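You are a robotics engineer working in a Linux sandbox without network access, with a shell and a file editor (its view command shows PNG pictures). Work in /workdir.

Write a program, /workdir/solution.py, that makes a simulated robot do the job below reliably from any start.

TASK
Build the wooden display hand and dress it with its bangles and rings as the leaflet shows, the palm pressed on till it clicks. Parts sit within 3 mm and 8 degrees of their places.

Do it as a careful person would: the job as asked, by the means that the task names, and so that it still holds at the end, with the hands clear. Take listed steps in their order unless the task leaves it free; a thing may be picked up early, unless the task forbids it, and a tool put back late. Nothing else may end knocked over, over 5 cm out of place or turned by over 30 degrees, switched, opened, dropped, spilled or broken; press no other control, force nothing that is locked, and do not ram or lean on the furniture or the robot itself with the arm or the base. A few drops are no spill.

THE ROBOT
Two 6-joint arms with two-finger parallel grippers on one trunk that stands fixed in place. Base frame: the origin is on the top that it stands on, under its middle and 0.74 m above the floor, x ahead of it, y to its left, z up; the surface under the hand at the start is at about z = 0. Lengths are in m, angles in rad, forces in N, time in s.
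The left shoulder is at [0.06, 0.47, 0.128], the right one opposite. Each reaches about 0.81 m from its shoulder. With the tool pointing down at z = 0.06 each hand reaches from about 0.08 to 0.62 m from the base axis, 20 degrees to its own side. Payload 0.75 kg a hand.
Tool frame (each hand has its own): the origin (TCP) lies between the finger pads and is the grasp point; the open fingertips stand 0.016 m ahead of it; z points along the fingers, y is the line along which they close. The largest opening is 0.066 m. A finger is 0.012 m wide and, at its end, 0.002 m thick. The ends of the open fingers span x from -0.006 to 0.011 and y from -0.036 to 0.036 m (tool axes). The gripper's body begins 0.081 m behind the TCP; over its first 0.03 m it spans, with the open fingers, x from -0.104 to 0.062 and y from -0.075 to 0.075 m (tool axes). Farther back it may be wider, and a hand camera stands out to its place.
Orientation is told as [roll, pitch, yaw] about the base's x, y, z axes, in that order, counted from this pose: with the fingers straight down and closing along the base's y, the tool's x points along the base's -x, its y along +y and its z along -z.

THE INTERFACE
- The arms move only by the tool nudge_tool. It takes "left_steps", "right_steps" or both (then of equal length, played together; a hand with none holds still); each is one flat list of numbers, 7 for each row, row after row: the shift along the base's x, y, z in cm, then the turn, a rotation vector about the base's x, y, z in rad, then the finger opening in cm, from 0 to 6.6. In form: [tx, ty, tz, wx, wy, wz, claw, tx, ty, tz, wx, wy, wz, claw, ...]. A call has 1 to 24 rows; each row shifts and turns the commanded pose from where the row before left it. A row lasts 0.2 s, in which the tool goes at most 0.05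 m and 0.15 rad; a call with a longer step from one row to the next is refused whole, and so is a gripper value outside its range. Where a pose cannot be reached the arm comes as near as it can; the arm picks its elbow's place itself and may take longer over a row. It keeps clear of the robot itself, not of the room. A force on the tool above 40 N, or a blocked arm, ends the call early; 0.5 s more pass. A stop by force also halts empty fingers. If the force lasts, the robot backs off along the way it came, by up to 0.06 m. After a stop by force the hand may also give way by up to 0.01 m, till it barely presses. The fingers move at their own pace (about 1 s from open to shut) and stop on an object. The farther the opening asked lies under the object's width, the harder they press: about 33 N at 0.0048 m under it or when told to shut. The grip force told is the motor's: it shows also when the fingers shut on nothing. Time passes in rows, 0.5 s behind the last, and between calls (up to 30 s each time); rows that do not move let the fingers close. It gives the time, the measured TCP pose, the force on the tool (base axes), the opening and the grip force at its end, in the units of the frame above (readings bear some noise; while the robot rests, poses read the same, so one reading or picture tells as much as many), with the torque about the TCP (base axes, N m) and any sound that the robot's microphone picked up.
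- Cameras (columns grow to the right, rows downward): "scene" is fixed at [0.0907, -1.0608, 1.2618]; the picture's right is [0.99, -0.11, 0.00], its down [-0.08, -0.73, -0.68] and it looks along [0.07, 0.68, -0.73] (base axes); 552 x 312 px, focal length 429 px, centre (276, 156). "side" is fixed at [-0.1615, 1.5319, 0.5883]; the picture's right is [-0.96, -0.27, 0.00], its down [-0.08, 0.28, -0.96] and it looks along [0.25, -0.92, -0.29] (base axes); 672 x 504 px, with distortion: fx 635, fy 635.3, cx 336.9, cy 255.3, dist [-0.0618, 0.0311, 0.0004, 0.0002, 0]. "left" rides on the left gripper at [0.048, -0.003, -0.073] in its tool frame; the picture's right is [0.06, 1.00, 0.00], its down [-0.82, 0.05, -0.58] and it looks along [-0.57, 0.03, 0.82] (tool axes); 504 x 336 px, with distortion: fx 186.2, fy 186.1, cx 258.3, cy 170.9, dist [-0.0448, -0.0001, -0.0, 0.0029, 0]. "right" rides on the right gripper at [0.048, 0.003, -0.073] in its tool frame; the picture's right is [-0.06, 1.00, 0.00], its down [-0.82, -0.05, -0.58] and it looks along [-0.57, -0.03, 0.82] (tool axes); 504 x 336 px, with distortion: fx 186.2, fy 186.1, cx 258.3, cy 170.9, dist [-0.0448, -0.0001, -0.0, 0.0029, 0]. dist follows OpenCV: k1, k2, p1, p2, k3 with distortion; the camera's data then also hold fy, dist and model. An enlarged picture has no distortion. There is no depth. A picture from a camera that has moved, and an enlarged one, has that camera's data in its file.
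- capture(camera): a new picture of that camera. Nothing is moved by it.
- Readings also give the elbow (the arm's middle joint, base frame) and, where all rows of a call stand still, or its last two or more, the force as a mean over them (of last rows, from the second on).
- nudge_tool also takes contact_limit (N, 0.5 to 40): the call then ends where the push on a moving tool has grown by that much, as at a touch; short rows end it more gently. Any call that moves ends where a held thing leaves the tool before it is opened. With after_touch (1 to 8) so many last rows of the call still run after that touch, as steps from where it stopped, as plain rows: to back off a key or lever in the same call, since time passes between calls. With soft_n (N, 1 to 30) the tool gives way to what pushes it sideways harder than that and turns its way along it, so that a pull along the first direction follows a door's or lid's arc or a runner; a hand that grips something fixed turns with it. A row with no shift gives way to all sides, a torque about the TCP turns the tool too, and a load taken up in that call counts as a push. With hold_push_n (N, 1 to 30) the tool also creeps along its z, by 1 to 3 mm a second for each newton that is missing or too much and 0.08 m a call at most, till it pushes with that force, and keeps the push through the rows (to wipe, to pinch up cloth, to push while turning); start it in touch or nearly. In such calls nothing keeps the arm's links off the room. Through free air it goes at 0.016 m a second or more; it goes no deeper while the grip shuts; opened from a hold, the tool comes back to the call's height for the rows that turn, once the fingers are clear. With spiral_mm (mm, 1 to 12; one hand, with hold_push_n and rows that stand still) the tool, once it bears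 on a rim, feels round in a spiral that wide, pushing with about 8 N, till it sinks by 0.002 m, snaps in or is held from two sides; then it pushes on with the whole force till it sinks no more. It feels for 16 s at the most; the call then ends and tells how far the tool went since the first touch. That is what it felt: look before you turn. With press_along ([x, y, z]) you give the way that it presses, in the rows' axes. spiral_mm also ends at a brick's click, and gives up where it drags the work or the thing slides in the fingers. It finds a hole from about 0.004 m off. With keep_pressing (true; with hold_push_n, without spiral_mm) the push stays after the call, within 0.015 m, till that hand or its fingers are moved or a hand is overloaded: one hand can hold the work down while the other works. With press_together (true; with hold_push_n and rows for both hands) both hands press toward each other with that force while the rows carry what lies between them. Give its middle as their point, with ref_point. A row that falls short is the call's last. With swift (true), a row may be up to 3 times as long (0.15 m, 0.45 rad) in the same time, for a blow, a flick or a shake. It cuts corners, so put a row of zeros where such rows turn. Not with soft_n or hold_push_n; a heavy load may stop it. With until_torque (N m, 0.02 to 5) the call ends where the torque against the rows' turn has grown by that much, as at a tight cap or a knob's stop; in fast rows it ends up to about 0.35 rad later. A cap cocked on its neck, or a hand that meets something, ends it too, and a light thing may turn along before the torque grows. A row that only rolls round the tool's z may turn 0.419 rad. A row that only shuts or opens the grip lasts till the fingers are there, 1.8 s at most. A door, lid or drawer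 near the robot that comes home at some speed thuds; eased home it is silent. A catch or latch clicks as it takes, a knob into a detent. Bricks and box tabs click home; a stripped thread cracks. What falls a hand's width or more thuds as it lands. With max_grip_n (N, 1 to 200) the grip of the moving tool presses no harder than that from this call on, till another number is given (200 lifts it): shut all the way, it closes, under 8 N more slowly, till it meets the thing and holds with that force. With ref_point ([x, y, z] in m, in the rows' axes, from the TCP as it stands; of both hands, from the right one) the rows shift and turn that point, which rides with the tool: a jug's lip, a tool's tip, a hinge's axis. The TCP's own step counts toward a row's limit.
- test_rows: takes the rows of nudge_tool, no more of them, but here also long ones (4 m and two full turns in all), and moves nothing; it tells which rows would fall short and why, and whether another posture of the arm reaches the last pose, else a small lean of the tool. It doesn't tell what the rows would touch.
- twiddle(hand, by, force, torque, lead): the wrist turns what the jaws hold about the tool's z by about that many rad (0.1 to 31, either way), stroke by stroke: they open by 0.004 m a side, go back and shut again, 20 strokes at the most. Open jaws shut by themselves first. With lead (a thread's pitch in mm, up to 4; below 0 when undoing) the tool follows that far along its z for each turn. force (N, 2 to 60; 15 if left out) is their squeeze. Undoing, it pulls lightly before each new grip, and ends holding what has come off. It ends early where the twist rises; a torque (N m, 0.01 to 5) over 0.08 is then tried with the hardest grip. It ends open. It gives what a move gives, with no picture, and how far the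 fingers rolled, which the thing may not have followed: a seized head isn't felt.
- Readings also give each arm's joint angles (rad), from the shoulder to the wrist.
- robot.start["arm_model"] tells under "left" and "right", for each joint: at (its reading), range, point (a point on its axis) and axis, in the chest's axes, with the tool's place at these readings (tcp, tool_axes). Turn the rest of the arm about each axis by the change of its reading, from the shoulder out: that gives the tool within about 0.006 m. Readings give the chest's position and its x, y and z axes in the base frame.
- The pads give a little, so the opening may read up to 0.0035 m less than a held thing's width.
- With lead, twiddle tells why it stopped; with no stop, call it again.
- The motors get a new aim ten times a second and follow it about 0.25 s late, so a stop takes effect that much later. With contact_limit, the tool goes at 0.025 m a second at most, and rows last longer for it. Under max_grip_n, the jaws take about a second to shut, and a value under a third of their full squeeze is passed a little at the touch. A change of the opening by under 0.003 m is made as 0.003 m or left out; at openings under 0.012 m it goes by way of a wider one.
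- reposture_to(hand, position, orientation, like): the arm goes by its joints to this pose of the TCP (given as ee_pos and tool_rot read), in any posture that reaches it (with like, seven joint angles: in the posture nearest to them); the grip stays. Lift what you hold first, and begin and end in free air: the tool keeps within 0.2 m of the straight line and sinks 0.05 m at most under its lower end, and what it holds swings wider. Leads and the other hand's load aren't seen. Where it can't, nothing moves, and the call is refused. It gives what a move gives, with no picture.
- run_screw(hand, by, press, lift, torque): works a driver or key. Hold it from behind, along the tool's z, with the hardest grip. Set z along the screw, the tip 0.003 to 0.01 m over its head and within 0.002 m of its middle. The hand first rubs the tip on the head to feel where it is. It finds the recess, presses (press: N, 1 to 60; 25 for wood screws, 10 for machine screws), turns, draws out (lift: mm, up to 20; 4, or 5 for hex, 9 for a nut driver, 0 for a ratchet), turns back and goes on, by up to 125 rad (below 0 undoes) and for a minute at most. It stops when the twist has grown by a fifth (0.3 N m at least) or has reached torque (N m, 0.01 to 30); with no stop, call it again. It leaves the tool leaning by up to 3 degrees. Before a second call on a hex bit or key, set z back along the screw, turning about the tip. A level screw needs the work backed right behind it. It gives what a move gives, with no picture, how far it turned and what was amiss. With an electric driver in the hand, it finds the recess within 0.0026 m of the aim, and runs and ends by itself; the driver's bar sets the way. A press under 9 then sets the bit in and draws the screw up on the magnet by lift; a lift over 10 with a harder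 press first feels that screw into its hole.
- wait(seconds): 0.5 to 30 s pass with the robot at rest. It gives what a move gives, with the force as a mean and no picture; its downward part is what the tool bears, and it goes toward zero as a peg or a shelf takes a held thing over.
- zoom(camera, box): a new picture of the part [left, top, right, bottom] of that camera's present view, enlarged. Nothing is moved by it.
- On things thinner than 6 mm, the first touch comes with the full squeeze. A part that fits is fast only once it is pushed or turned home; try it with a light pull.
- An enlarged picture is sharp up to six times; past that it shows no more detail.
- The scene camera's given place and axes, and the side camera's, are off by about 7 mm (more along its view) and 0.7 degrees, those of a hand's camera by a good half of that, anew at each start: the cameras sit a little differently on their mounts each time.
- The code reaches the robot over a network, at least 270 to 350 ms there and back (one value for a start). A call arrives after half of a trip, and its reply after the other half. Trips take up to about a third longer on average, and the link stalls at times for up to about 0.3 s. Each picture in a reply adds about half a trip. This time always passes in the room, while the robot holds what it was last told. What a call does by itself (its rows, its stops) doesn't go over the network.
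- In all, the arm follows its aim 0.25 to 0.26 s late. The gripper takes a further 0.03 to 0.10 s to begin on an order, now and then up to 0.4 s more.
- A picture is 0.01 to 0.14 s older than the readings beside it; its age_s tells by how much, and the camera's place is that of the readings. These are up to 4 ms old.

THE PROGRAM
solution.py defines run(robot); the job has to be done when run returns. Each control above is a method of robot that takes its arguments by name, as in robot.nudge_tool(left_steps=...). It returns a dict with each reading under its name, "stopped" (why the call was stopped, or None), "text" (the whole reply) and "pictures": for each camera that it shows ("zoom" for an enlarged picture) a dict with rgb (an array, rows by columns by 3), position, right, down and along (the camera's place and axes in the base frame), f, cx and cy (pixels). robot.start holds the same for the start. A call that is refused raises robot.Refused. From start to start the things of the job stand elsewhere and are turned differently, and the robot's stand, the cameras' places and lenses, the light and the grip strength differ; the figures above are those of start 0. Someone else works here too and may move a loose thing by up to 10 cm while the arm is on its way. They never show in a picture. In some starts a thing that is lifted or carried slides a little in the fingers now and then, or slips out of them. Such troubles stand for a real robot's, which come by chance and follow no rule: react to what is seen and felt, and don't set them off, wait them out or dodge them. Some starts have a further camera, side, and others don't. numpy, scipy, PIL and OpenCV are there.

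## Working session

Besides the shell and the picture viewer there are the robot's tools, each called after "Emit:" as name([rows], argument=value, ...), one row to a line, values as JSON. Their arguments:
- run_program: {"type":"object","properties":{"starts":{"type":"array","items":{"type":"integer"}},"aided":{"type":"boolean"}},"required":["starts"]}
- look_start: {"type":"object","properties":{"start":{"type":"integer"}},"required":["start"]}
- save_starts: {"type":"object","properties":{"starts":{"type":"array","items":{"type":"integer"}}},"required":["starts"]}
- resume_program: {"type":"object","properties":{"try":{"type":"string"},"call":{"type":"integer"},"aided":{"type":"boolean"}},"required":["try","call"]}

Start 0 reads:
time: 0.0
left_ee_pos: [0.3345, 0.4359, 0.3008]
left_tool_rot: [0.002, 0.007, 0.0]
left_contact_force: [0.4, 0.0, -1.2]
left_torque: [0.02, 0.02, 0.0]
left_opening: 0.066
left_grip_force: 0.1
left_joint angles: [0.124, -0.243, 0.0, 1.588, 0.0, 1.803, 0.124]
left_elbow: [0.046, 0.472, 0.434]
right_ee_pos: [0.396, -0.4702, 0.205]
right_tool_rot: [-0.002, 0.009, 0.003]
right_contact_force: [-1.2, -0.3, 0.8]
right_torque: [0.0, 0.05, -0.02]
right_opening: 0.066
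right_grip_force: 0.0
right_joint angles: [0.0, -0.068, 0.0, 1.728, -0.002, 1.491, -0.003]
right_elbow: [0.0992, -0.4699, 0.4311]
chest position: [0.0, 0.0, 0.128]
chest axes: [[1.0, 0.0, 0.0], [0.0, 1.0, 0.0], [0.0, 0.0, 1.0]]
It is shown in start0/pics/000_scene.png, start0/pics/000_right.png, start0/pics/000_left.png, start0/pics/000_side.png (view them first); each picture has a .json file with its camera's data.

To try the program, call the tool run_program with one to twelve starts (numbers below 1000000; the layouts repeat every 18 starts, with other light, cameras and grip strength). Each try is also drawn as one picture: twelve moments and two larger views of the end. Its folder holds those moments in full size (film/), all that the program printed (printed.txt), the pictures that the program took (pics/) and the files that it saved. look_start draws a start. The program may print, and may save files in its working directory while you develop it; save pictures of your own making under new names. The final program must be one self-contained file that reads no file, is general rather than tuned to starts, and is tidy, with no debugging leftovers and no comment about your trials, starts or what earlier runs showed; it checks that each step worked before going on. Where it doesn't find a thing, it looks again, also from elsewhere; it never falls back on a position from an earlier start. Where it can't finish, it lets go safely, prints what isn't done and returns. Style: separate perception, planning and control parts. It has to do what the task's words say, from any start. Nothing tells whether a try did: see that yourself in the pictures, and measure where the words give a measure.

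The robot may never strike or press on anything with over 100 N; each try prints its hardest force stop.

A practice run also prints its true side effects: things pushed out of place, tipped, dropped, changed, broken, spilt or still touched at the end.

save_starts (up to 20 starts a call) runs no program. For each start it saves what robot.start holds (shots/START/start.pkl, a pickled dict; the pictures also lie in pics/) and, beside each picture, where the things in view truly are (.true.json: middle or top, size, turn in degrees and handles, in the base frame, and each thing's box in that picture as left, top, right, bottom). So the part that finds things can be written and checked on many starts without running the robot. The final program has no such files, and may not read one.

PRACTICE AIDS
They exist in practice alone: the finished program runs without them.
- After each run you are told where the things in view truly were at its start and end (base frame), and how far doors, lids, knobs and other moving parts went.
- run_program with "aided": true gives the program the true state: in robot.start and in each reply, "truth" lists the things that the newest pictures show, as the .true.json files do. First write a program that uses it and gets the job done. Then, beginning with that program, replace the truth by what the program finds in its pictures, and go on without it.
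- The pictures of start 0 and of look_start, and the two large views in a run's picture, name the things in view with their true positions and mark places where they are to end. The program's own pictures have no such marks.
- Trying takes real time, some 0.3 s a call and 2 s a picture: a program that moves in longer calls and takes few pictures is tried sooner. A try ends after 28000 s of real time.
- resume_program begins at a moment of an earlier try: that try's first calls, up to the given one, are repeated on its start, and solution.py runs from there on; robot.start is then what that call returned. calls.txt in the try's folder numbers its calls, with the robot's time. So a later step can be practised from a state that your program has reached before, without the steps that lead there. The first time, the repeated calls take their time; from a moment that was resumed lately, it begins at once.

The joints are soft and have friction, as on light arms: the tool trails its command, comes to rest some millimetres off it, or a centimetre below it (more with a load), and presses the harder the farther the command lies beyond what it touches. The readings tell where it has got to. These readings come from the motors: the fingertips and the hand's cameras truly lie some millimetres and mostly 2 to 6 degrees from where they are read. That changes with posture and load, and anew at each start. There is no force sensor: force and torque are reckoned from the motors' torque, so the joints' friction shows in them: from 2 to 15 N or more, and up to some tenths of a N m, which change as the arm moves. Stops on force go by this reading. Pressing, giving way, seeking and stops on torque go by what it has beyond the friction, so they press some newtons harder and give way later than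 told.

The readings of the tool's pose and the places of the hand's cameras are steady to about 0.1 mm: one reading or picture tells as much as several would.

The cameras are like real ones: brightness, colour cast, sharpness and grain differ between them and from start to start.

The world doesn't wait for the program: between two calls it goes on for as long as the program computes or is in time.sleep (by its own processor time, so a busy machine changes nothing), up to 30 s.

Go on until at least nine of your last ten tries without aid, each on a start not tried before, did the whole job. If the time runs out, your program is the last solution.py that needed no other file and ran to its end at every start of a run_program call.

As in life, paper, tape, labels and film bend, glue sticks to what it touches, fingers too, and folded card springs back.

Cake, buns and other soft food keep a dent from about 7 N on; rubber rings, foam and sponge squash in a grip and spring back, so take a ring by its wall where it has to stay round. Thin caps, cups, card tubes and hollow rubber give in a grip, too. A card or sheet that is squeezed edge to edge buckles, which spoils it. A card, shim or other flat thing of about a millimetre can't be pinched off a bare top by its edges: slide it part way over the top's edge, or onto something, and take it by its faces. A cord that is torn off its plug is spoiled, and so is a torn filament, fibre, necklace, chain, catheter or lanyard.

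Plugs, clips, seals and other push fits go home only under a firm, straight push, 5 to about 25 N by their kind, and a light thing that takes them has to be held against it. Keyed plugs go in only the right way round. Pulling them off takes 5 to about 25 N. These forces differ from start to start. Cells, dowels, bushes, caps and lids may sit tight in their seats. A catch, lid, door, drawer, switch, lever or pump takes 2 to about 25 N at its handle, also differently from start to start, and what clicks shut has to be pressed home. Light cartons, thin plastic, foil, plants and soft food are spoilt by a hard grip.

```bash
cd /workdir; ls -laR . | head -60; cat start0/pics/*.json; nproc; free -g; python3 -c "import sys, numpy, scipy, cv2, PIL; print(sys.version, numpy.__version__, scipy.__version__, cv2.__version__, PIL.__version__)"; pip list 2>/dev/null
```

```text
.:
total 16
drwxr-xr-x  4 agent agent 4096 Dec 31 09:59 .
drwxr-xr-x 22 root  root  4096 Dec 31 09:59 ..
drwxr-xr-x  2 agent agent 4096 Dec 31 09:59 pics
drwxr-xr-x  3 agent agent 4096 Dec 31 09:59 start0

./pics:
total 8
drwxr-xr-x 2 agent agent 4096 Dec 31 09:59 .
drwxr-xr-x 4 agent agent 4096 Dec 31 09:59 ..

./start0:
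total 12
drwxr-xr-x 3 agent agent 4096 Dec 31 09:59 .
drwxr-xr-x 4 agent agent 4096 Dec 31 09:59 ..
drwxr-xr-x 2 agent agent 4096 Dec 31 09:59 pics

./start0/pics:
total 1360
drwxr-xr-x 2 agent agent   4096 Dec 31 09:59 .
drwxr-xr-x 3 agent agent   4096 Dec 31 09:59 ..
-rw-r--r-- 1 agent agent    274 Jan  1  1970 000_left.json
-rw-r--r-- 1 agent agent 263273 Jan  1  1970 000_left.png
-rw-r--r-- 1 agent agent    277 Jan  1  1970 000_right.json
-rw-r--r-- 1 agent agent 205511 Jan  1  1970 000_right.png
-rw-r--r-- 1 agent agent    199 Jan  1  1970 000_scene.json
-rw-r--r-- 1 agent agent 352105 Jan  1  1970 000_scene.png
-rw-r--r-- 1 agent agent    278 Jan  1  1970 000_side.json
-rw-r--r-- 1 agent agent 536810 Jan  1  1970 000_side.png
{"position": [0.288, 0.4324, 0.3741], "right": [-0.0606, 0.9982, 0.0031], "down": [0.8207, 0.0481, 0.5694], "along": [0.5682, 0.0371, -0.8221], "f": 186.2, "cx": 258.3, "cy": 170.9, "fy": 186.1, "dist": [-0.0448, -0.0001, -0.0, 0.0029, 0], "model": "radial", "age_s": 0.073}{"position": [0.3483, -0.4671, 0.2777], "right": [0.056, 0.9984, -0.0009], "down": [0.8222, -0.0455, 0.5674], "along": [0.5665, -0.0325, -0.8234], "f": 186.2, "cx": 258.3, "cy": 170.9, "fy": 186.1, "dist": [-0.0448, -0.0001, -0.0, 0.0029, 0], "model": "radial", "age_s": 0.073}{"position": [0.0907, -1.0608, 1.2618], "right": [0.9943, -0.1064, 0.0], "down": [-0.0776, -0.7252, -0.6841], "along": [0.0728, 0.6802, -0.7294], "f": 428.6, "cx": 276.0, "cy": 156.0, "age_s": 0.091}{"position": [-0.1615, 1.5319, 0.5883], "right": [-0.9641, -0.2654, 0.0], "down": [-0.0763, 0.2771, -0.9578], "along": [0.2542, -0.9235, -0.2874], "f": 635.0, "cx": 336.9, "cy": 255.3, "fy": 635.3, "dist": [-0.0618, 0.0311, 0.0004, 0.0002, 0], "model": "radial", "age_s": 0.089}2
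               total        used        free      shared  buff/cache   available
Mem:               3           0           3           0           0           3
Swap:              0           0           0
3.13.15 (main, Aug  5 2026, 12:25:43) [GCC 15.3.0] 2.3.5 1.16.1 4.12.0 12.3.0
```

View /workdir/start0/pics/000_scene.png

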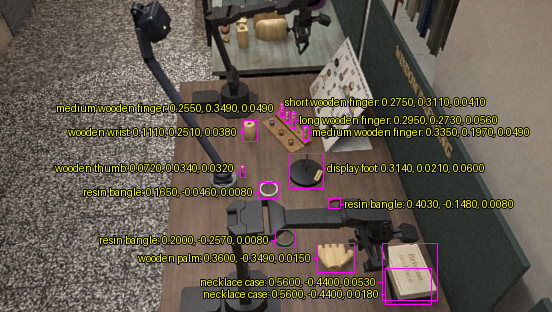

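View /workdir/start0/pics/000_right.png

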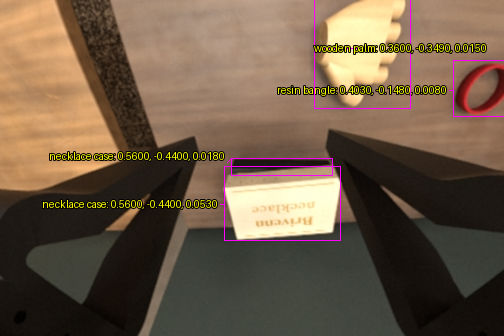

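View /workdir/start0/pics/000_left.png

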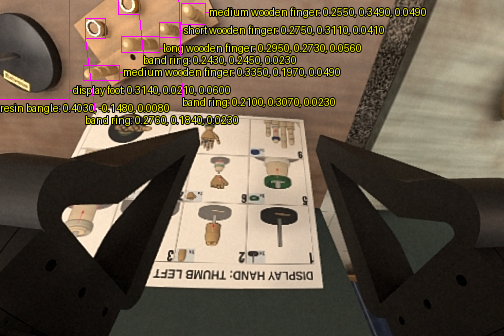

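View /workdir/start0/pics/000_side.png

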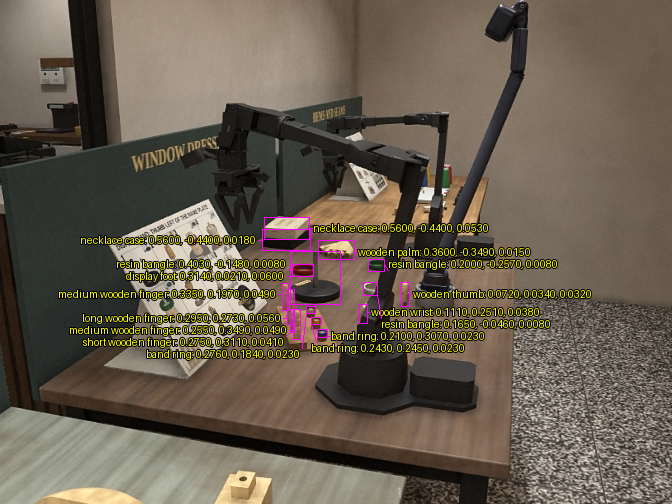

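Emit:
save_starts(starts=[0,1,2,3,4,5,6,7,8,9,10,11,12,13,14,15,16,17])

```text
shots/0: start.pkl, pics/000_scene.true.json, pics/000_right.true.json, pics/000_left.true.json, pics/000_side.true.json
shots/1: start.pkl, pics/000_scene.true.json, pics/000_right.true.json, pics/000_left.true.json, pics/000_side.true.json
shots/2: start.pkl, pics/000_scene.true.json, pics/000_right.true.json, pics/000_left.true.json, pics/000_side.true.json
shots/3: start.pkl, pics/000_scene.true.json, pics/000_right.true.json, pics/000_left.true.json, pics/000_side.true.json
shots/4: start.pkl, pics/000_scene.true.json, pics/000_right.true.json, pics/000_left.true.json, pics/000_side.true.json
shots/5: start.pkl, pics/000_scene.true.json, pics/000_right.true.json, pics/000_left.true.json, pics/000_side.true.json
shots/6: start.pkl, pics/000_scene.true.json, pics/000_right.true.json, pics/000_left.true.json, pics/000_side.true.json
shots/7: start.pkl, pics/000_scene.true.json, pics/000_right.true.json, pics/000_left.true.json, pics/000_side.true.json
shots/8: start.pkl, pics/000_scene.true.json, pics/000_right.true.json, pics/000_left.true.json, pics/000_side.true.json
shots/9: start.pkl, pics/000_scene.true.json, pics/000_right.true.json, pics/000_left.true.json, pics/000_side.true.json
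shots/10: start.pkl, pics/000_scene.true.json, pics/000_right.true.json, pics/000_left.true.json, pics/000_side.true.json
shots/11: start.pkl, pics/000_scene.true.json, pics/000_right.true.json, pics/000_left.true.json, pics/000_side.true.json
shots/12: start.pkl, pics/000_scene.true.json, pics/000_right.true.json, pics/000_left.true.json, pics/000_side.true.json
shots/13: start.pkl, pics/000_scene.true.json, pics/000_right.true.json, pics/000_left.true.json, pics/000_side.true.json
shots/14: start.pkl, pics/000_scene.true.json, pics/000_right.true.json, pics/000_left.true.json, pics/000_side.true.json
shots/15: start.pkl, pics/000_scene.true.json, pics/000_right.true.json, pics/000_left.true.json, pics/000_side.true.json
shots/16: start.pkl, pics/000_scene.true.json, pics/000_right.true.json, pics/000_left.true.json, pics/000_side.true.json
shots/17: start.pkl, pics/000_scene.true.json, pics/000_right.true.json, pics/000_left.true.json, pics/000_side.true.json
```

```bash
cd /workdir; ls -R shots/0; cat shots/0/pics/000_side.true.json; echo; python3 -c "
import pickle
d=pickle.load(open('shots/0/start.pkl','rb'))
for k,v in d.items():
    if k=='pictures':
        for c,p in v.items():
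            print(c,{a:(b.shape if hasattr(b,'shape') and b.size>10 else b) for a,b in p.items()})
    else: print(k,repr(v))
"
```

```text
shots/0:
pics
start.pkl

shots/0/pics:
000_left.json
000_left.png
000_left.true.json
000_right.json
000_right.png
000_right.true.json
000_scene.json
000_scene.png
000_scene.true.json
000_side.json
000_side.png
000_side.true.json
{"time_s": 0.0, "things": [{"name": "display foot", "centre": [0.314, 0.021, 0.06], "size": [0.132, 0.132, 0.119], "yaw": 60.0, "tilt": 0, "foot_top_z": [0.0, 0.119], "box": [290, 251, 340, 304]}, {"name": "wooden wrist", "centre": [0.111, 0.251, 0.038], "size": [0.057, 0.057, 0.075], "yaw": -161.0, "tilt": 0, "foot_top_z": [0.0, 0.075], "box": [359, 304, 367, 323]}, {"name": "resin bangle", "centre": [0.403, -0.148, 0.008], "size": [0.069, 0.069, 0.015], "yaw": -28.0, "tilt": 0, "foot_top_z": [0.0, 0.015], "box": [292, 264, 313, 276]}, {"name": "resin bangle", "centre": [0.165, -0.046, 0.008], "size": [0.069, 0.069, 0.015], "yaw": 79.0, "tilt": 0, "foot_top_z": [0.0, 0.015], "box": [363, 282, 377, 295]}, {"name": "resin bangle", "centre": [0.2, -0.257, 0.008], "size": [0.069, 0.069, 0.015], "yaw": -170.0, "tilt": 0, "foot_top_z": [0.0, 0.015], "box": [368, 259, 384, 271]}, {"name": "wooden thumb", "centre": [0.072, 0.034, 0.032], "size": [0.02, 0.02, 0.063], "yaw": 154.0, "tilt": 0, "foot_top_z": [0.0, 0.063], "box": [401, 282, 409, 306]}, {"name": "medium wooden finger", "centre": [0.255, 0.349, 0.049], "size": [0.016, 0.016, 0.079], "yaw": -62.0, "tilt": 0, "foot_top_z": [0.009, 0.088], "box": [293, 309, 300, 339]}, {"name": "long wooden finger", "centre": [0.295, 0.273, 0.056], "size": [0.016, 0.016, 0.093], "yaw": -62.0, "tilt": 0, "foot_top_z": [0.009, 0.102], "box": [287, 289, 294, 324]}, {"name": "medium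 wooden finger", "centre": [0.335, 0.197, 0.049], "size": [0.016, 0.016, 0.079], "yaw": -62.0, "tilt": 0, "foot_top_z": [0.009, 0.088], "box": [282, 283, 288, 310]}, {"name": "short wooden finger", "centre": [0.275, 0.311, 0.041], "size": [0.014, 0.014, 0.063], "yaw": -62.0, "tilt": 0, "foot_top_z": [0.009, 0.072], "box": [290, 309, 294, 332]}, {"name": "band ring", "centre": [0.243, 0.245, 0.023], "size": [0.023, 0.023, 0.009], "yaw": -62.0, "tilt": 0, "foot_top_z": [0.018, 0.027], "box": [311, 317, 321, 324]}, {"name": "band ring", "centre": [0.276, 0.184, 0.023], "size": [0.023, 0.023, 0.009], "yaw": -62.0, "tilt": 0, "foot_top_z": [0.018, 0.027], "box": [306, 306, 315, 313]}, {"name": "band ring", "centre": [0.21, 0.307, 0.023], "size": [0.023, 0.023, 0.009], "yaw": -62.0, "tilt": 0, "foot_top_z": [0.018, 0.027], "box": [317, 329, 327, 337]}, {"name": "wooden palm", "centre": [0.36, -0.349, 0.015], "size": [0.121, 0.038, 0.092], "yaw": 178.0, "tilt": 95, "foot_top_z": [-0.009, 0.038], "box": [318, 240, 354, 259]}, {"name": "necklace case", "centre": [0.56, -0.44, 0.053], "size": [0.16, 0.11, 0.035], "yaw": -87.0, "tilt": 0, "foot_top_z": [0.035, 0.07], "box": [264, 217, 309, 239]}, {"name": "necklace case", "centre": [0.56, -0.44, 0.018], "size": [0.16, 0.11, 0.035], "yaw": -94.0, "tilt": 0, "foot_top_z": [0.0, 0.035], "box": [262, 229, 310, 250]}]}
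stopped None
text 'time: 0.0\nleft_ee_pos: [0.3345, 0.4359, 0.3008]\nleft_tool_rot: [0.002, 0.007, 0.0]\nleft_contact_force: [0.4, 0.0, -1.2]\nleft_torque: [0.02, 0.02, 0.0]\nleft_opening: 0.066\nleft_grip_force: 0.1\nleft_joint angles: [0.124, -0.243, 0.0, 1.588, 0.0, 1.803, 0.124]\nleft_elbow: [0.046, 0.472, 0.434]\nright_ee_pos: [0.396, -0.4702, 0.205]\nright_tool_rot: [-0.002, 0.009, 0.003]\nright_contact_force: [-1.2, -0.3, 0.8]\nright_torque: [0.0, 0.05, -0.02]\nright_opening: 0.066\nright_grip_force: 0.0\nright_joint angles: [0.0, -0.068, 0.0, 1.728, -0.002, 1.491, -0.003]\nright_elbow: [0.0992, -0.4699, 0.4311]\nchest position: [0.0, 0.0, 0.128]\nchest axes: [[1.0, 0.0, 0.0], [0.0, 1.0, 0.0], [0.0, 0.0, 1.0]]'
time 0.0
left_ee_pos [0.3345, 0.4359, 0.3008]
left_tool_rot [0.002, 0.007, 0.0]
left_contact_force [0.4, 0.0, -1.2]
left_torque [0.02, 0.02, 0.0]
left_opening 0.066
left_grip_force 0.1
left_joint angles [0.124, -0.243, 0.0, 1.588, 0.0, 1.803, 0.124]
left_elbow [0.046, 0.472, 0.434]
right_ee_pos [0.396, -0.4702, 0.205]
right_tool_rot [-0.002, 0.009, 0.003]
right_contact_force [-1.2, -0.3, 0.8]
right_torque [0.0, 0.05, -0.02]
right_opening 0.066
right_grip_force 0.0
right_joint angles [0.0, -0.068, 0.0, 1.728, -0.002, 1.491, -0.003]
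right_elbow [0.0992, -0.4699, 0.4311]
chest position [0.0, 0.0, 0.128]
chest axes [[1.0, 0.0, 0.0], [0.0, 1.0, 0.0], [0.0, 0.0, 1.0]]
scene {'position': array([ 0.0907, -1.0608,  1.2618]), 'right': array([ 0.9943, -0.1064,  0.    ]), 'down': array([-0.0776, -0.7252, -0.6841]), 'along': array([ 0.0728,  0.6802, -0.7294]), 'f': 428.6, 'cx': 276.0, 'cy': 156.0, 'age_s': 0.091, 'rgb': (312, 552, 3)}
right {'position': array([ 0.3483, -0.4671,  0.2777]), 'right': array([ 5.600e-02,  9.984e-01, -9.000e-04]), 'down': array([ 0.8222, -0.0455,  0.5674]), 'along': array([ 0.5665, -0.0325, -0.8234]), 'f': 186.2, 'cx': 258.3, 'cy': 170.9, 'fy': 186.1, 'dist': array([-0.0448, -0.0001, -0.    ,  0.0029,  0.    ]), 'model': 'radial', 'age_s': 0.073, 'rgb': (336, 504, 3)}
left {'position': array([0.288 , 0.4324, 0.3741]), 'right': array([-0.0606,  0.9982,  0.0031]), 'down': array([0.8207, 0.0481, 0.5694]), 'along': array([ 0.5682,  0.0371, -0.8221]), 'f': 186.2, 'cx': 258.3, 'cy': 170.9, 'fy': 186.1, 'dist': array([-0.0448, -0.0001, -0.    ,  0.0029,  0.    ]), 'model': 'radial', 'age_s': 0.073, 'rgb': (336, 504, 3)}
side {'position': array([-0.1615,  1.5319,  0.5883]), 'right': array([-0.9641, -0.2654,  0.    ]), 'down': array([-0.0763,  0.2771, -0.9578]), 'along': array([ 0.2542, -0.9235, -0.2874]), 'f': 635.0, 'cx': 336.9, 'cy': 255.3, 'fy': 635.3, 'dist': array([-0.0618,  0.0311,  0.0004,  0.0002,  0.    ]), 'model': 'radial', 'age_s': 0.089, 'rgb': (504, 672, 3)}
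arm_model {'left': {'at': [0.12427, -0.24312, 0.0, 1.5886, -0.00035, 1.80327, 0.12374], 'range': [[-3.05433, 3.05433], [-1.81514, 1.22173], [0.0, 0.0], [0.03491, 3.10669], [-3.05433, 3.05433], [-1.8326, 2.19911], [-3.05433, 3.05433]], 'point': [[0.06, 0.47, -0.048], [0.06, 0.47, 0.0], [0.06, 0.47, 0.0], [0.0457, 0.4718, 0.3055], [0.2392, 0.4476, 0.3502], [0.3359, 0.4356, 0.3726], [0.3351, 0.4357, 0.2678]], 'axis': [[0.0, 0.0, -1.0], [0.1239, 0.9923, 0.0], [0.0, 0.0, 0.0], [0.1239, 0.9923, 0.0], [-0.9672, 0.1208, -0.2234], [0.1238, 0.9923, 0.0003], [0.0071, -0.0012, 1.0]], 'slides': [False, False, False, False, False, False, False], 'tcp': [0.3345, 0.4358, 0.1728], 'tool_axes': [[-1.0, -0.0004, 0.0063], [-0.0004, 1.0, 0.0012], [-0.0063, 0.0012, -1.0]]}, 'right': {'at': [0.00052, -0.06824, 0.0, 1.7284, -0.00175, 1.49051, -0.00332], 'range': [[-3.05433, 3.05433], [-1.81514, 1.22173], [0.0, 0.0], [0.03491, 3.10669], [-3.05433, 3.05433], [-1.8326, 2.19911], [-3.05433, 3.05433]], 'point': [[0.06, -0.47, -0.048], [0.06, -0.47, 0.0], [0.06, -0.47, 0.0], [0.099, -0.47, 0.3034], [0.2982, -0.4699, 0.2855], [0.3978, -0.4698, 0.2766], [0.3968, -0.47, 0.1719]], 'axis': [[0.0, 0.0, 1.0], [-0.0006, 1.0, 0.0], [0.0, 0.0, 0.0], [-0.0006, 1.0, 0.0], [0.996, 0.0006, -0.0893], [-0.0007, 1.0, -0.0018], [-0.0092, -0.0018, -1.0]], 'slides': [False, False, False, False, False, False, False], 'tcp': [0.396, -0.4702, 0.0769], 'tool_axes': [[-1.0, -0.0033, 0.0084], [-0.0033, 1.0, -0.0017], [-0.0084, -0.0018, -1.0]]}}
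```

```bash
cd /workdir; mkdir -p tmp; python3 -c "
from PIL import Image
for part in range(2):
    W=Image.new('RGB',(552*3,312*3))
    for i in range(9):
        im=Image.open(f'shots/{part*9+i}/pics/000_scene.png')
        print(im.size)
        W.paste(im,((i%3)*552,(i//3)*312))
    W.save(f'tmp/scenes{part}.png')
"; which gcc g++ cc; python3 -c "import torch" ; python3 -c "import sklearn"; python3 -c "import numba"; python3 -c "import matplotlib"; python3 -c "import mujoco"
```

```text
(552, 312)
(552, 312)
(552, 312)
(552, 312)
(552, 312)
(552, 312)
(552, 312)
(552, 312)
(552, 312)
(552, 312)
(552, 312)
(552, 312)
(552, 312)
(552, 312)
(552, 312)
(552, 312)
(552, 312)
(552, 312)which: no gcc in (/usr/local/sbin:/usr/local/bin:/usr/sbin:/usr/bin:/sbin:/bin)
which: no g++ in (/usr/local/sbin:/usr/local/bin:/usr/sbin:/usr/bin:/sbin:/bin)
which: no cc in (/usr/local/sbin:/usr/local/bin:/usr/sbin:/usr/bin:/sbin:/bin)
Traceback (most recent call last):
  File "<string>", line 1, in <module>
    import torch
ModuleNotFoundError: No module named 'torch'
Traceback (most recent call last):
  File "<string>", line 1, in <module>
    import sklearn
ModuleNotFoundError: No module named 'sklearn'
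Traceback (most recent call last):
  File "<string>", line 1, in <module>
    import numba
ModuleNotFoundError: No module named 'numba'
Traceback (most recent call last):
  File "<string>", line 1, in <module>
    import matplotlib
ModuleNotFoundError: No module named 'matplotlib'
```

View /workdir/tmp/scenes0.png

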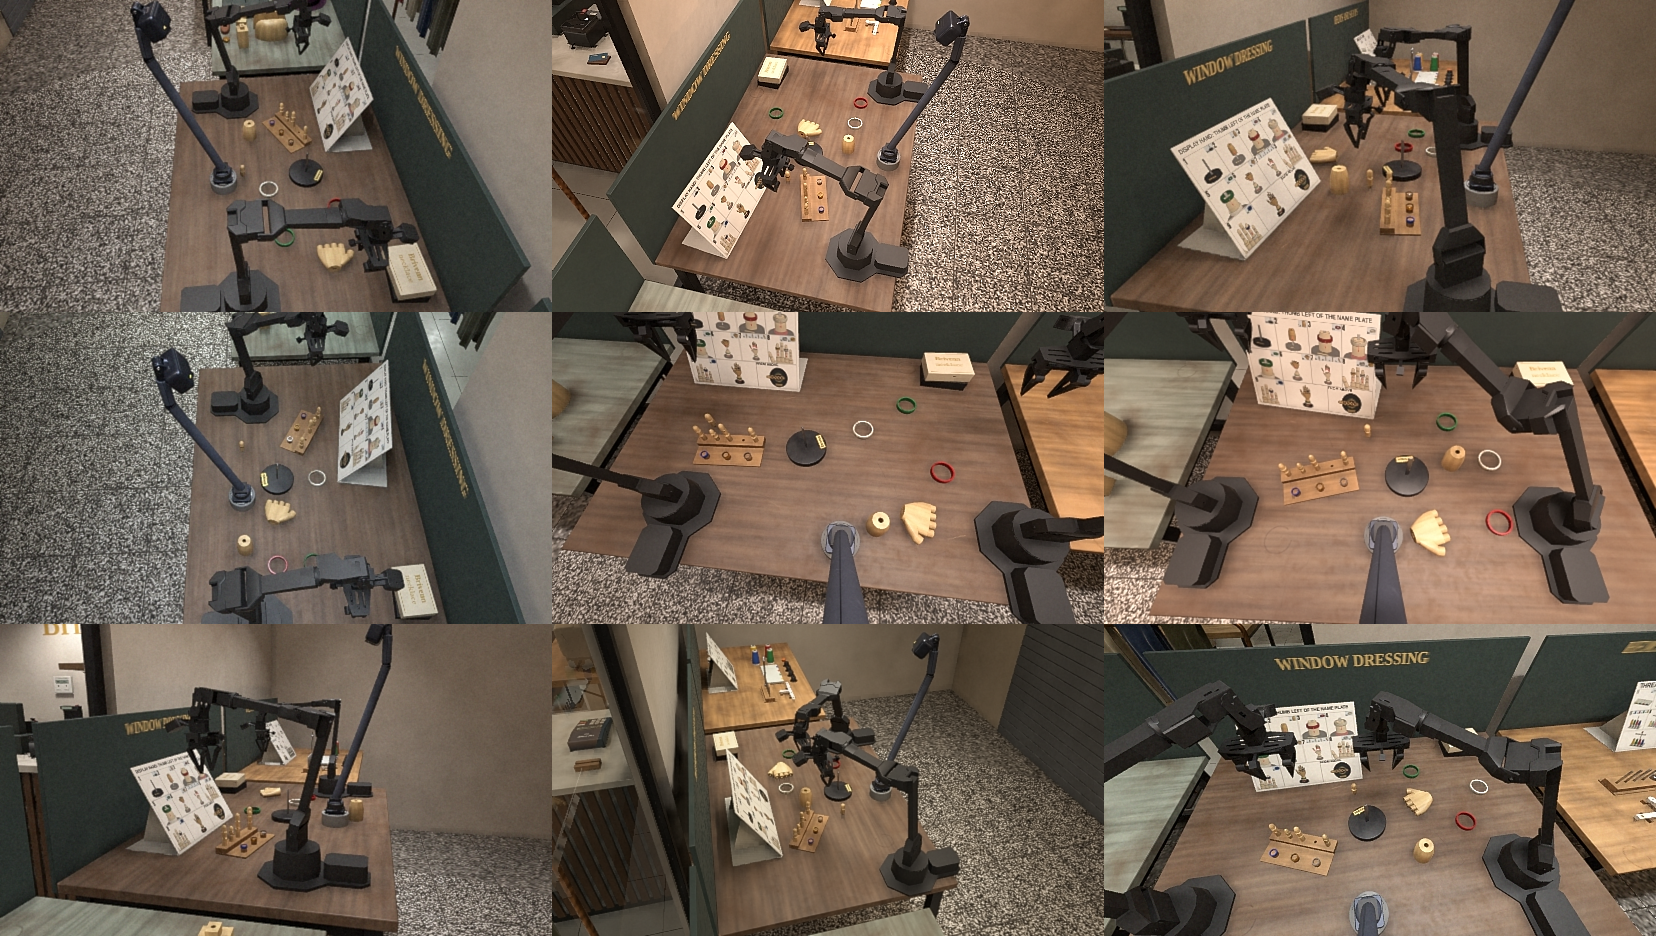

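View /workdir/tmp/scenes1.png

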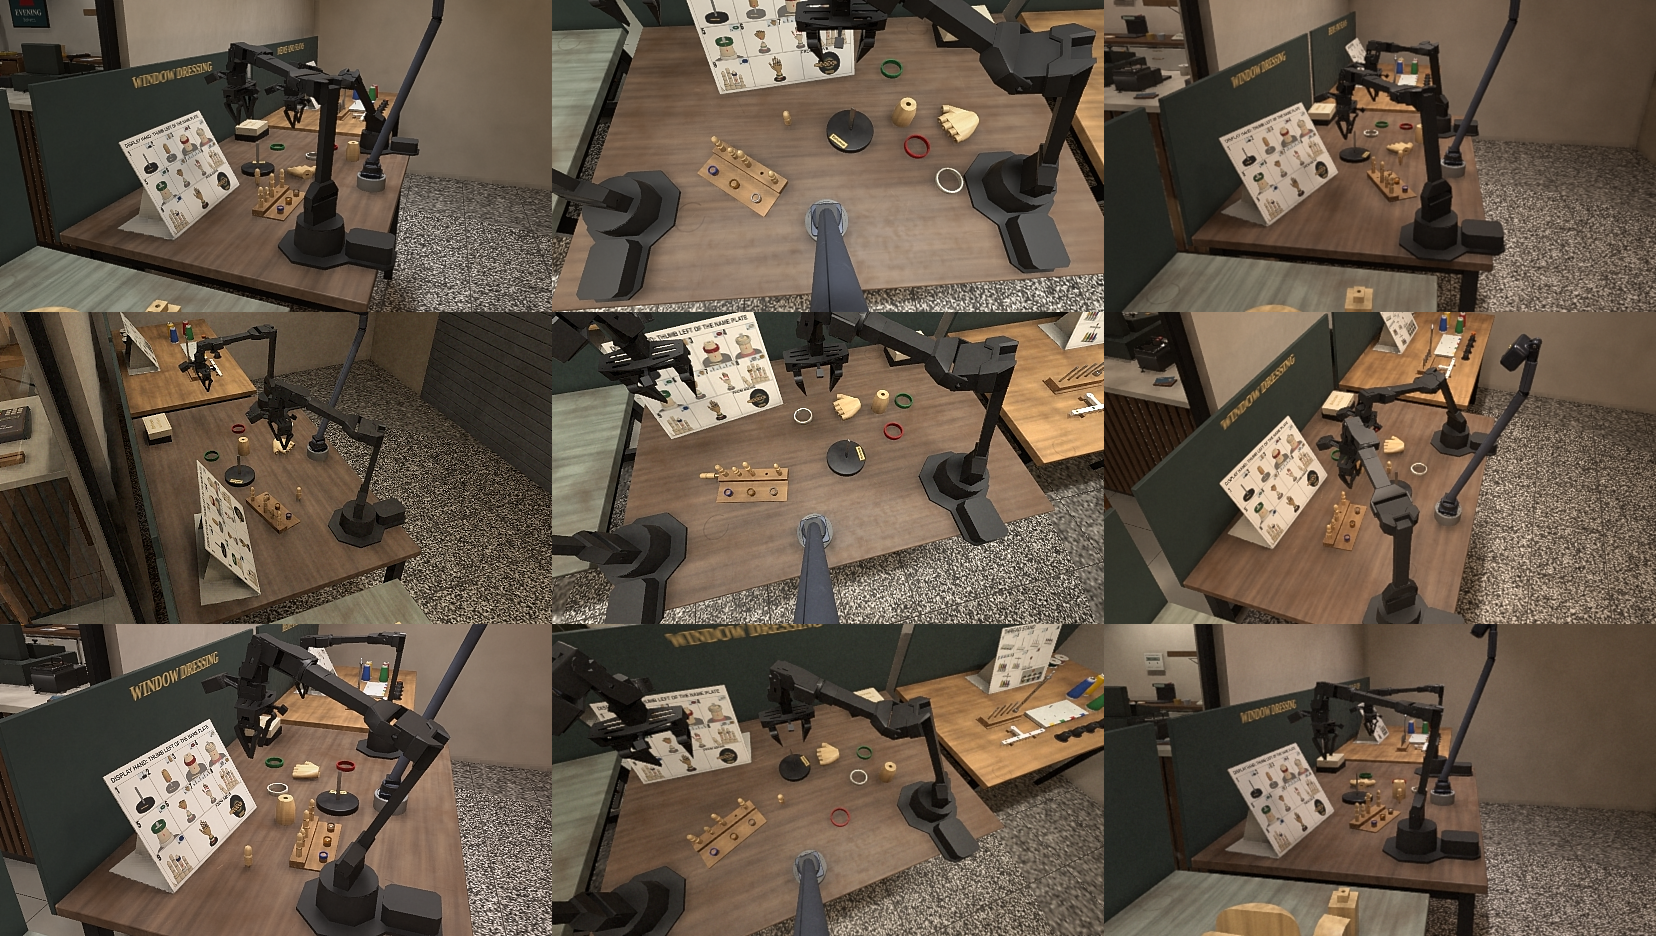

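```bash
cd /workdir; cat > truth_all.py <<'E'
import json,glob,pickle,sys
def things(s):
    out={}
    for f in glob.glob(f'/workdir/shots/{s}/pics/*.true.json'):
        for t in json.load(open(f))['things']:
            out[(t['name'],tuple(t['centre']))]=t
    return sorted(out.values(),key=lambda t:t['name'])
if __name__=='__main__':
  for s in map(int,sys.argv[1:]):
    d=pickle.load(open(f'shots/{s}/start.pkl','rb'))
    print('---',s,d['left_ee_pos'],d['right_ee_pos'],d['chest position'],[(c,p['position'].tolist(),p['f']) for c,p in d['pictures'].items() if c in('scene','side')],d['pictures']['left']['f'])
    for t in things(s):
        print('  ',t['name'],t['centre'],t['size'],t['yaw'],t['tilt'],t['foot_top_z'])
E
python3 truth_all.py 1 2 3 4 5
```

```text
--- 1 [0.345, 0.4202, 0.3038] [0.3957, -0.4695, 0.204] [0.0001, -0.0001, 0.128] [('scene', [-0.005, 1.2302, 1.4393], 428.6), ('side', [-0.8012, 2.6698, 1.5659], 635.0)] 186.2
   band ring [0.244, 0.249, 0.023] [0.023, 0.023, 0.009] -73.0 0 [0.018, 0.027]
   band ring [0.264, 0.182, 0.023] [0.023, 0.023, 0.009] -73.0 0 [0.018, 0.027]
   band ring [0.223, 0.316, 0.023] [0.023, 0.023, 0.009] -73.0 0 [0.018, 0.027]
   display foot [0.351, 0.036, 0.06] [0.132, 0.132, 0.119] 15.0 0 [0.0, 0.119]
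   leaflet [0.584, 0.372, 0.133] [0.42, 0.193, 0.265] -97.0 0 [0.0, 0.265]
   long wooden finger [0.3, 0.266, 0.056] [0.016, 0.016, 0.093] -73.0 0 [0.009, 0.102]
   medium wooden finger [0.275, 0.348, 0.049] [0.016, 0.016, 0.079] -73.0 0 [0.009, 0.088]
   medium wooden finger [0.325, 0.183, 0.049] [0.016, 0.016, 0.079] -73.0 0 [0.009, 0.088]
   necklace case [0.66, -0.44, 0.053] [0.16, 0.11, 0.035] -87.0 0 [0.035, 0.07]
   resin bangle [0.181, -0.344, 0.008] [0.069, 0.069, 0.015] 95.0 0 [0.0, 0.015]
   resin bangle [0.182, -0.195, 0.008] [0.069, 0.069, 0.015] -2.0 0 [0.0, 0.015]
   resin bangle [0.566, -0.181, 0.008] [0.069, 0.069, 0.015] -139.0 0 [0.0, 0.015]
   short wooden finger [0.288, 0.307, 0.041] [0.014, 0.014, 0.063] -73.0 0 [0.009, 0.072]
   wooden palm [0.381, -0.104, 0.015] [0.121, 0.038, 0.092] -14.0 95 [-0.009, 0.038]
   wooden thumb [0.396, 0.196, 0.032] [0.02, 0.02, 0.063] 31.0 0 [0.0, 0.063]
   wooden wrist [0.184, -0.035, 0.038] [0.057, 0.057, 0.075] -27.0 0 [0.0, 0.075]
--- 2 [0.3327, 0.1219, 0.2165] [0.3131, -0.1646, 0.2448] [-0.0002, -0.0, 0.128] [('scene', [0.0824, 1.1462, 0.6295], 428.6), ('side', [0.6007, 1.7667, 0.548], 635.0)] 186.2
   band ring [0.195, 0.118, 0.023] [0.023, 0.023, 0.009] -82.0 0 [0.018, 0.027]
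   band ring [0.204, 0.049, 0.023] [0.023, 0.023, 0.009] -82.0 0 [0.018, 0.027]
   band ring [0.185, 0.188, 0.023] [0.023, 0.023, 0.009] -82.0 0 [0.018, 0.027]
   display foot [0.25, -0.135, 0.06] [0.132, 0.132, 0.119] 120.0 0 [0.0, 0.119]
   leaflet [0.616, 0.178, 0.133] [0.42, 0.193, 0.265] -97.0 0 [0.0, 0.265]
   long wooden finger [0.253, 0.127, 0.056] [0.016, 0.016, 0.093] -82.0 0 [0.009, 0.102]
   medium wooden finger [0.241, 0.212, 0.049] [0.016, 0.016, 0.079] -82.0 0 [0.009, 0.088]
   medium wooden finger [0.265, 0.041, 0.049] [0.016, 0.016, 0.079] -82.0 0 [0.009, 0.088]
   peg board [0.22, 0.122, 0.012] [0.22, 0.105, 0.024] -82.0 0 [0.0, 0.024]
   resin bangle [0.271, -0.339, 0.008] [0.069, 0.069, 0.015] 88.0 0 [0.0, 0.015]
   resin bangle [0.152, -0.315, 0.008] [0.069, 0.069, 0.015] 41.0 0 [0.0, 0.015]
   resin bangle [0.24, -0.496, 0.008] [0.069, 0.069, 0.015] -83.0 0 [0.0, 0.015]
   short wooden finger [0.247, 0.169, 0.041] [0.014, 0.014, 0.063] -82.0 0 [0.009, 0.072]
   wooden palm [0.535, -0.2, 0.015] [0.121, 0.038, 0.092] 92.0 95 [-0.009, 0.038]
   wooden thumb [0.333, -0.008, 0.032] [0.02, 0.02, 0.063] 85.0 0 [0.0, 0.063]
   wooden wrist [0.421, 0.023, 0.038] [0.057, 0.057, 0.075] -9.0 0 [0.0, 0.075]
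--- 3 [0.2745, 0.3622, 0.3828] [0.3004, -0.4698, 0.3263] [0.0001, 0.0001, 0.1277] [('scene', [0.0908, -0.7761, 1.4592], 428.6), ('side', [-0.0284, 1.6038, 0.5496], 635.0)] 186.2
   band ring [0.232, 0.325, 0.023] [0.023, 0.023, 0.009] -119.0 0 [0.018, 0.027]
   band ring [0.199, 0.264, 0.023] [0.023, 0.023, 0.009] -119.0 0 [0.018, 0.027]
   band ring [0.266, 0.386, 0.023] [0.023, 0.023, 0.009] -119.0 0 [0.018, 0.027]
   display foot [0.137, 0.081, 0.06] [0.132, 0.132, 0.119] -85.0 0 [0.0, 0.119]
   long wooden finger [0.284, 0.297, 0.056] [0.016, 0.016, 0.093] -119.0 0 [0.009, 0.102]
   medium wooden finger [0.325, 0.372, 0.049] [0.016, 0.016, 0.079] -119.0 0 [0.009, 0.088]
   medium wooden finger [0.243, 0.221, 0.049] [0.016, 0.016, 0.079] -119.0 0 [0.009, 0.088]
   necklace case [0.56, -0.39, 0.053] [0.16, 0.11, 0.035] -87.0 0 [0.035, 0.07]
   peg board [0.255, 0.313, 0.012] [0.22, 0.105, 0.024] -119.0 0 [0.0, 0.024]
   resin bangle [0.122, -0.268, 0.008] [0.069, 0.069, 0.015] 136.0 0 [0.0, 0.015]
   resin bangle [0.294, 0.079, 0.008] [0.069, 0.069, 0.015] 52.0 0 [0.0, 0.015]
   resin bangle [0.248, -0.265, 0.008] [0.069, 0.069, 0.015] -51.0 0 [0.0, 0.015]
   short wooden finger [0.305, 0.334, 0.041] [0.014, 0.014, 0.063] -119.0 0 [0.009, 0.072]
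   wooden palm [0.14, -0.067, 0.015] [0.121, 0.038, 0.092] 163.0 95 [-0.009, 0.038]
   wooden thumb [0.0, 0.23, 0.032] [0.02, 0.02, 0.063] 144.0 0 [0.0, 0.063]
   wooden wrist [0.009, -0.197, 0.038] [0.057, 0.057, 0.075] -32.0 0 [0.0, 0.075]
--- 4 [0.3574, 0.4341, 0.2755] [0.3957, -0.4703, 0.2045] [-0.0, 0.0002, 0.128] [('scene', [-0.0946, 0.0083, 0.6401], 222.9), ('side', [0.3625, 1.4748, 0.5162], 635.0)] 186.2
   band ring [0.224, 0.384, 0.023] [0.023, 0.023, 0.009] -87.0 0 [0.018, 0.027]
   band ring [0.228, 0.314, 0.023] [0.023, 0.023, 0.009] -87.0 0 [0.018, 0.027]
   band ring [0.22, 0.454, 0.023] [0.023, 0.023, 0.009] -87.0 0 [0.018, 0.027]
   display foot [0.284, 0.135, 0.06] [0.132, 0.132, 0.119] 26.0 0 [0.0, 0.119]
   leaflet [0.632, 0.41, 0.133] [0.42, 0.193, 0.265] -91.0 0 [0.0, 0.265]
   long wooden finger [0.283, 0.387, 0.056] [0.016, 0.016, 0.093] -87.0 0 [0.009, 0.102]
   medium wooden finger [0.278, 0.473, 0.049] [0.016, 0.016, 0.079] -87.0 0 [0.009, 0.088]
   medium wooden finger [0.288, 0.301, 0.049] [0.016, 0.016, 0.079] -87.0 0 [0.009, 0.088]
   peg board [0.249, 0.385, 0.012] [0.22, 0.105, 0.024] -87.0 0 [0.0, 0.024]
   resin bangle [0.239, -0.295, 0.008] [0.069, 0.069, 0.015] 58.0 0 [0.0, 0.015]
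   resin bangle [0.375, -0.046, 0.008] [0.069, 0.069, 0.015] 154.0 0 [0.0, 0.015]
   resin bangle [0.5, -0.198, 0.008] [0.069, 0.069, 0.015] 145.0 0 [0.0, 0.015]
   short wooden finger [0.281, 0.43, 0.041] [0.014, 0.014, 0.063] -87.0 0 [0.009, 0.072]
   wooden palm [0.076, -0.208, 0.015] [0.121, 0.038, 0.092] -11.0 95 [-0.009, 0.038]
   wooden thumb [0.345, 0.472, 0.032] [0.02, 0.02, 0.063] 150.0 0 [0.0, 0.063]
   wooden wrist [0.054, -0.096, 0.038] [0.057, 0.057, 0.075] -174.0 0 [0.0, 0.075]
--- 5 [0.4069, 0.3835, 0.2672] [0.3528, -0.032, 0.2159] [-0.0001, -0.0, 0.1281] [('scene', [-0.0949, 0.0024, 0.6393], 228.6), ('side', [0.2406, 1.5658, 0.8972], 635.0)] 186.2
   band ring [0.135, 0.189, 0.023] [0.023, 0.023, 0.009] -76.0 0 [0.018, 0.027]
   band ring [0.152, 0.121, 0.023] [0.023, 0.023, 0.009] -76.0 0 [0.018, 0.027]
   band ring [0.117, 0.256, 0.023] [0.023, 0.023, 0.009] -76.0 0 [0.018, 0.027]
   display foot [0.185, -0.065, 0.06] [0.132, 0.132, 0.119] 97.0 0 [0.0, 0.119]
   leaflet [0.518, 0.241, 0.133] [0.42, 0.193, 0.265] -98.0 0 [0.0, 0.265]
   long wooden finger [0.192, 0.203, 0.056] [0.016, 0.016, 0.093] -76.0 0 [0.009, 0.102]
   medium wooden finger [0.171, 0.287, 0.049] [0.016, 0.016, 0.079] -76.0 0 [0.009, 0.088]
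   medium wooden finger [0.214, 0.12, 0.049] [0.016, 0.016, 0.079] -76.0 0 [0.009, 0.088]
   peg board [0.16, 0.195, 0.012] [0.22, 0.105, 0.024] -76.0 0 [0.0, 0.024]
   resin bangle [0.052, -0.318, 0.008] [0.069, 0.069, 0.015] 128.0 0 [0.0, 0.015]
   resin bangle [0.245, -0.323, 0.008] [0.069, 0.069, 0.015] -88.0 0 [0.0, 0.015]
   resin bangle [0.389, -0.204, 0.008] [0.069, 0.069, 0.015] 6.0 0 [0.0, 0.015]
   short wooden finger [0.181, 0.245, 0.041] [0.014, 0.014, 0.063] -76.0 0 [0.009, 0.072]
   wooden palm [0.011, -0.127, 0.015] [0.121, 0.038, 0.092] 22.0 95 [-0.009, 0.038]
   wooden thumb [0.325, 0.06, 0.032] [0.02, 0.02, 0.063] -42.0 0 [0.0, 0.063]
   wooden wrist [0.234, -0.205, 0.038] [0.057, 0.057, 0.075] -51.0 0 [0.0, 0.075]
```

```bash
cd /workdir; python3 - <<'E'
from truth_all import *
for s in range(18):
    T=things(s)
    d=pickle.load(open(f'shots/{s}/start.pkl','rb'))
    o=f'{s}: '
    for t in T:
        n=t['name']
        if n in('display foot','leaflet','peg board','wooden palm','wooden thumb','wooden wrist'):
            o+=f"{n.split()[-1]}({t['centre'][0]:.2f},{t['centre'][1]:.2f}"+(f",{t['yaw']:.0f}" if n not in('wooden wrist',) else '')+(f",t{t['tilt']}" if t['tilt'] else '')+") "
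        if n=='resin bangle': o+=f"b({t['centre'][0]:.2f},{t['centre'][1]:.2f}) "
    print(o, list(d['pictures']), d['pictures']['scene']['position'].round(2))
E
cat > solution.py <<'E'
import numpy as np, cv2
def run(robot):
    def z(cam,box,name):
        r=robot.zoom(camera=cam,box=box)
        p=r['pictures']['zoom']
        print(name,{k:(v.shape if k=='rgb' else v) for k,v in p.items()}, r['text'])
        cv2.imwrite(name+'.png',p['rgb'][...,::-1])
    z('scene',[105,90,262,270],'all')
    z('scene',[110,120,190,190],'a')
    z('scene',[160,95,240,165],'b')
    z('scene',[130,170,210,240],'c')
    z('scene',[175,135,255,205],'d')
    z('scene',[145,200,225,270],'e')
    z('scene',[180,160,260,230],'f')
E
```

```text
0: foot(0.31,0.02,60) b(0.40,-0.15) b(0.17,-0.05) b(0.20,-0.26) palm(0.36,-0.35,178,t95) thumb(0.07,0.03,154) wrist(0.11,0.25)  ['scene', 'right', 'left', 'side'] [ 0.09 -1.06  1.26]
1: foot(0.35,0.04,15) leaflet(0.58,0.37,-97) b(0.18,-0.34) b(0.18,-0.20) b(0.57,-0.18) palm(0.38,-0.10,-14,t95) thumb(0.40,0.20,31) wrist(0.18,-0.04)  ['scene', 'right', 'left', 'side'] [-0.    1.23  1.44]
2: foot(0.25,-0.14,120) leaflet(0.62,0.18,-97) board(0.22,0.12,-82) b(0.27,-0.34) b(0.15,-0.32) b(0.24,-0.50) palm(0.54,-0.20,92,t95) thumb(0.33,-0.01,85) wrist(0.42,0.02)  ['scene', 'right', 'left', 'side'] [0.08 1.15 0.63]
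3: foot(0.14,0.08,-85) board(0.26,0.31,-119) b(0.12,-0.27) b(0.29,0.08) b(0.25,-0.27) palm(0.14,-0.07,163,t95) thumb(0.00,0.23,144) wrist(0.01,-0.20)  ['scene', 'right', 'left', 'side'] [ 0.09 -0.78  1.46]
4: foot(0.28,0.14,26) leaflet(0.63,0.41,-91) board(0.25,0.39,-87) b(0.24,-0.29) b(0.38,-0.05) b(0.50,-0.20) palm(0.08,-0.21,-11,t95) thumb(0.34,0.47,150) wrist(0.05,-0.10)  ['scene', 'right', 'left', 'side'] [-0.09  0.01  0.64]
5: foot(0.18,-0.07,97) leaflet(0.52,0.24,-98) board(0.16,0.20,-76) b(0.05,-0.32) b(0.24,-0.32) b(0.39,-0.20) palm(0.01,-0.13,22,t95) thumb(0.33,0.06,-42) wrist(0.23,-0.20)  ['scene', 'right', 'left', 'side'] [-0.09  0.    0.64]
6: foot(0.18,-0.03,-89) b(0.15,-0.34) b(0.19,-0.24) b(0.35,-0.08) palm(0.34,-0.38,111,t95) thumb(0.32,0.06,-28) wrist(-0.07,-0.07)  ['scene', 'right', 'left', 'side'] [-0.13  1.56  0.5 ]
7: foot(0.19,-0.06,-91) leaflet(0.60,0.06,-90) board(0.37,0.16,-120) b(0.15,-0.28) b(0.42,-0.14) b(0.35,-0.43) palm(0.42,-0.28,-179,t95) thumb(0.21,0.09,118) wrist(0.35,-0.02)  ['scene', 'right', 'left', 'side'] [0.64 1.43 1.26]
8: foot(0.27,-0.02,114) leaflet(0.57,0.19,-88) board(0.20,0.20,-110) b(0.23,-0.37) b(0.37,-0.48) b(0.49,-0.23) palm(0.34,-0.22,-160,t95) thumb(0.41,0.01,-65) wrist(0.14,-0.18)  ['scene', 'right', 'left', 'side'] [-0.08 -0.01  0.66]
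9: foot(0.44,-0.01,18) leaflet(0.54,0.37,-89) board(0.25,0.25,-92) b(0.25,-0.40) b(0.28,-0.24) b(0.48,-0.31) palm(0.26,-0.03,45,t95) thumb(0.39,0.13,44) wrist(0.12,-0.28)  ['scene', 'right', 'left', 'side'] [-0.19  1.44  0.59]
10: foot(0.25,-0.08,-135) leaflet(0.53,0.10,-83) board(0.13,0.21,-125) b(0.19,-0.26) b(0.09,-0.32) b(0.47,-0.24) palm(0.26,-0.39,-159,t95) thumb(0.29,0.09,-119) wrist(0.29,-0.23)  ['scene', 'right', 'left', 'side'] [-0.1  -0.    0.64]
11: foot(0.40,-0.10,-102) leaflet(0.59,0.24,-107) board(0.23,0.15,-61) b(0.22,-0.49) b(0.38,-0.36) b(0.34,-0.51) palm(0.21,-0.19,40,t95) thumb(0.21,-0.04,71) wrist(0.14,-0.32)  ['scene', 'right', 'left', 'side'] [0.09 1.54 0.73]
12: foot(0.39,0.03,146) b(0.28,-0.34) b(0.04,-0.28) b(0.46,-0.16) palm(0.14,-0.10,-150,t95) thumb(0.20,0.25,60) wrist(0.31,-0.14)  ['scene', 'right', 'left', 'side'] [0.76 1.43 1.19]
13: foot(0.22,-0.15,1) leaflet(0.57,0.25,-80) board(0.19,0.17,-102) b(0.29,-0.35) b(0.43,-0.04) b(0.41,-0.44) palm(0.44,-0.21,-169,t95) thumb(0.26,0.30,168,t90) wrist(0.40,-0.33)  ['scene', 'right', 'left', 'side'] [-0.1  -0.01  0.64]
14: foot(0.22,-0.06,-165) leaflet(0.64,0.13,-94) board(0.35,0.16,-85) b(0.45,-0.45) b(0.17,-0.22) b(0.53,-0.21) palm(0.31,-0.35,101,t95) thumb(0.28,-0.17,-50) wrist(0.42,-0.15)  ['scene', 'right', 'left', 'side'] [-0.1   1.15  1.2 ]
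15: foot(0.16,0.04,7) b(0.17,-0.24) b(0.36,0.01) b(0.43,-0.19) palm(0.30,-0.15,92,t95) thumb(0.31,0.41,49) wrist(0.28,0.17)  ['scene', 'right', 'left', 'side'] [-0.    1.19  0.67]
16: foot(0.40,-0.05,14) leaflet(0.60,0.32,-95) board(0.20,0.22,-65) b(0.13,-0.15) b(0.26,-0.28) b(0.37,-0.36) palm(0.42,-0.20,170,t95) thumb(0.25,0.03,-155) wrist(0.23,-0.39)  ['scene', 'right', 'left', 'side'] [-0.09 -0.02  0.65]
17: foot(0.35,0.04,-96) leaflet(0.53,0.39,-96) b(0.21,-0.24) b(0.11,-0.12) b(0.40,-0.32) palm(0.37,-0.16,21,t95) thumb(0.17,0.05,53) wrist(0.18,-0.03)  ['scene', 'right', 'left', 'side'] [-0.06  1.71  0.58]
```

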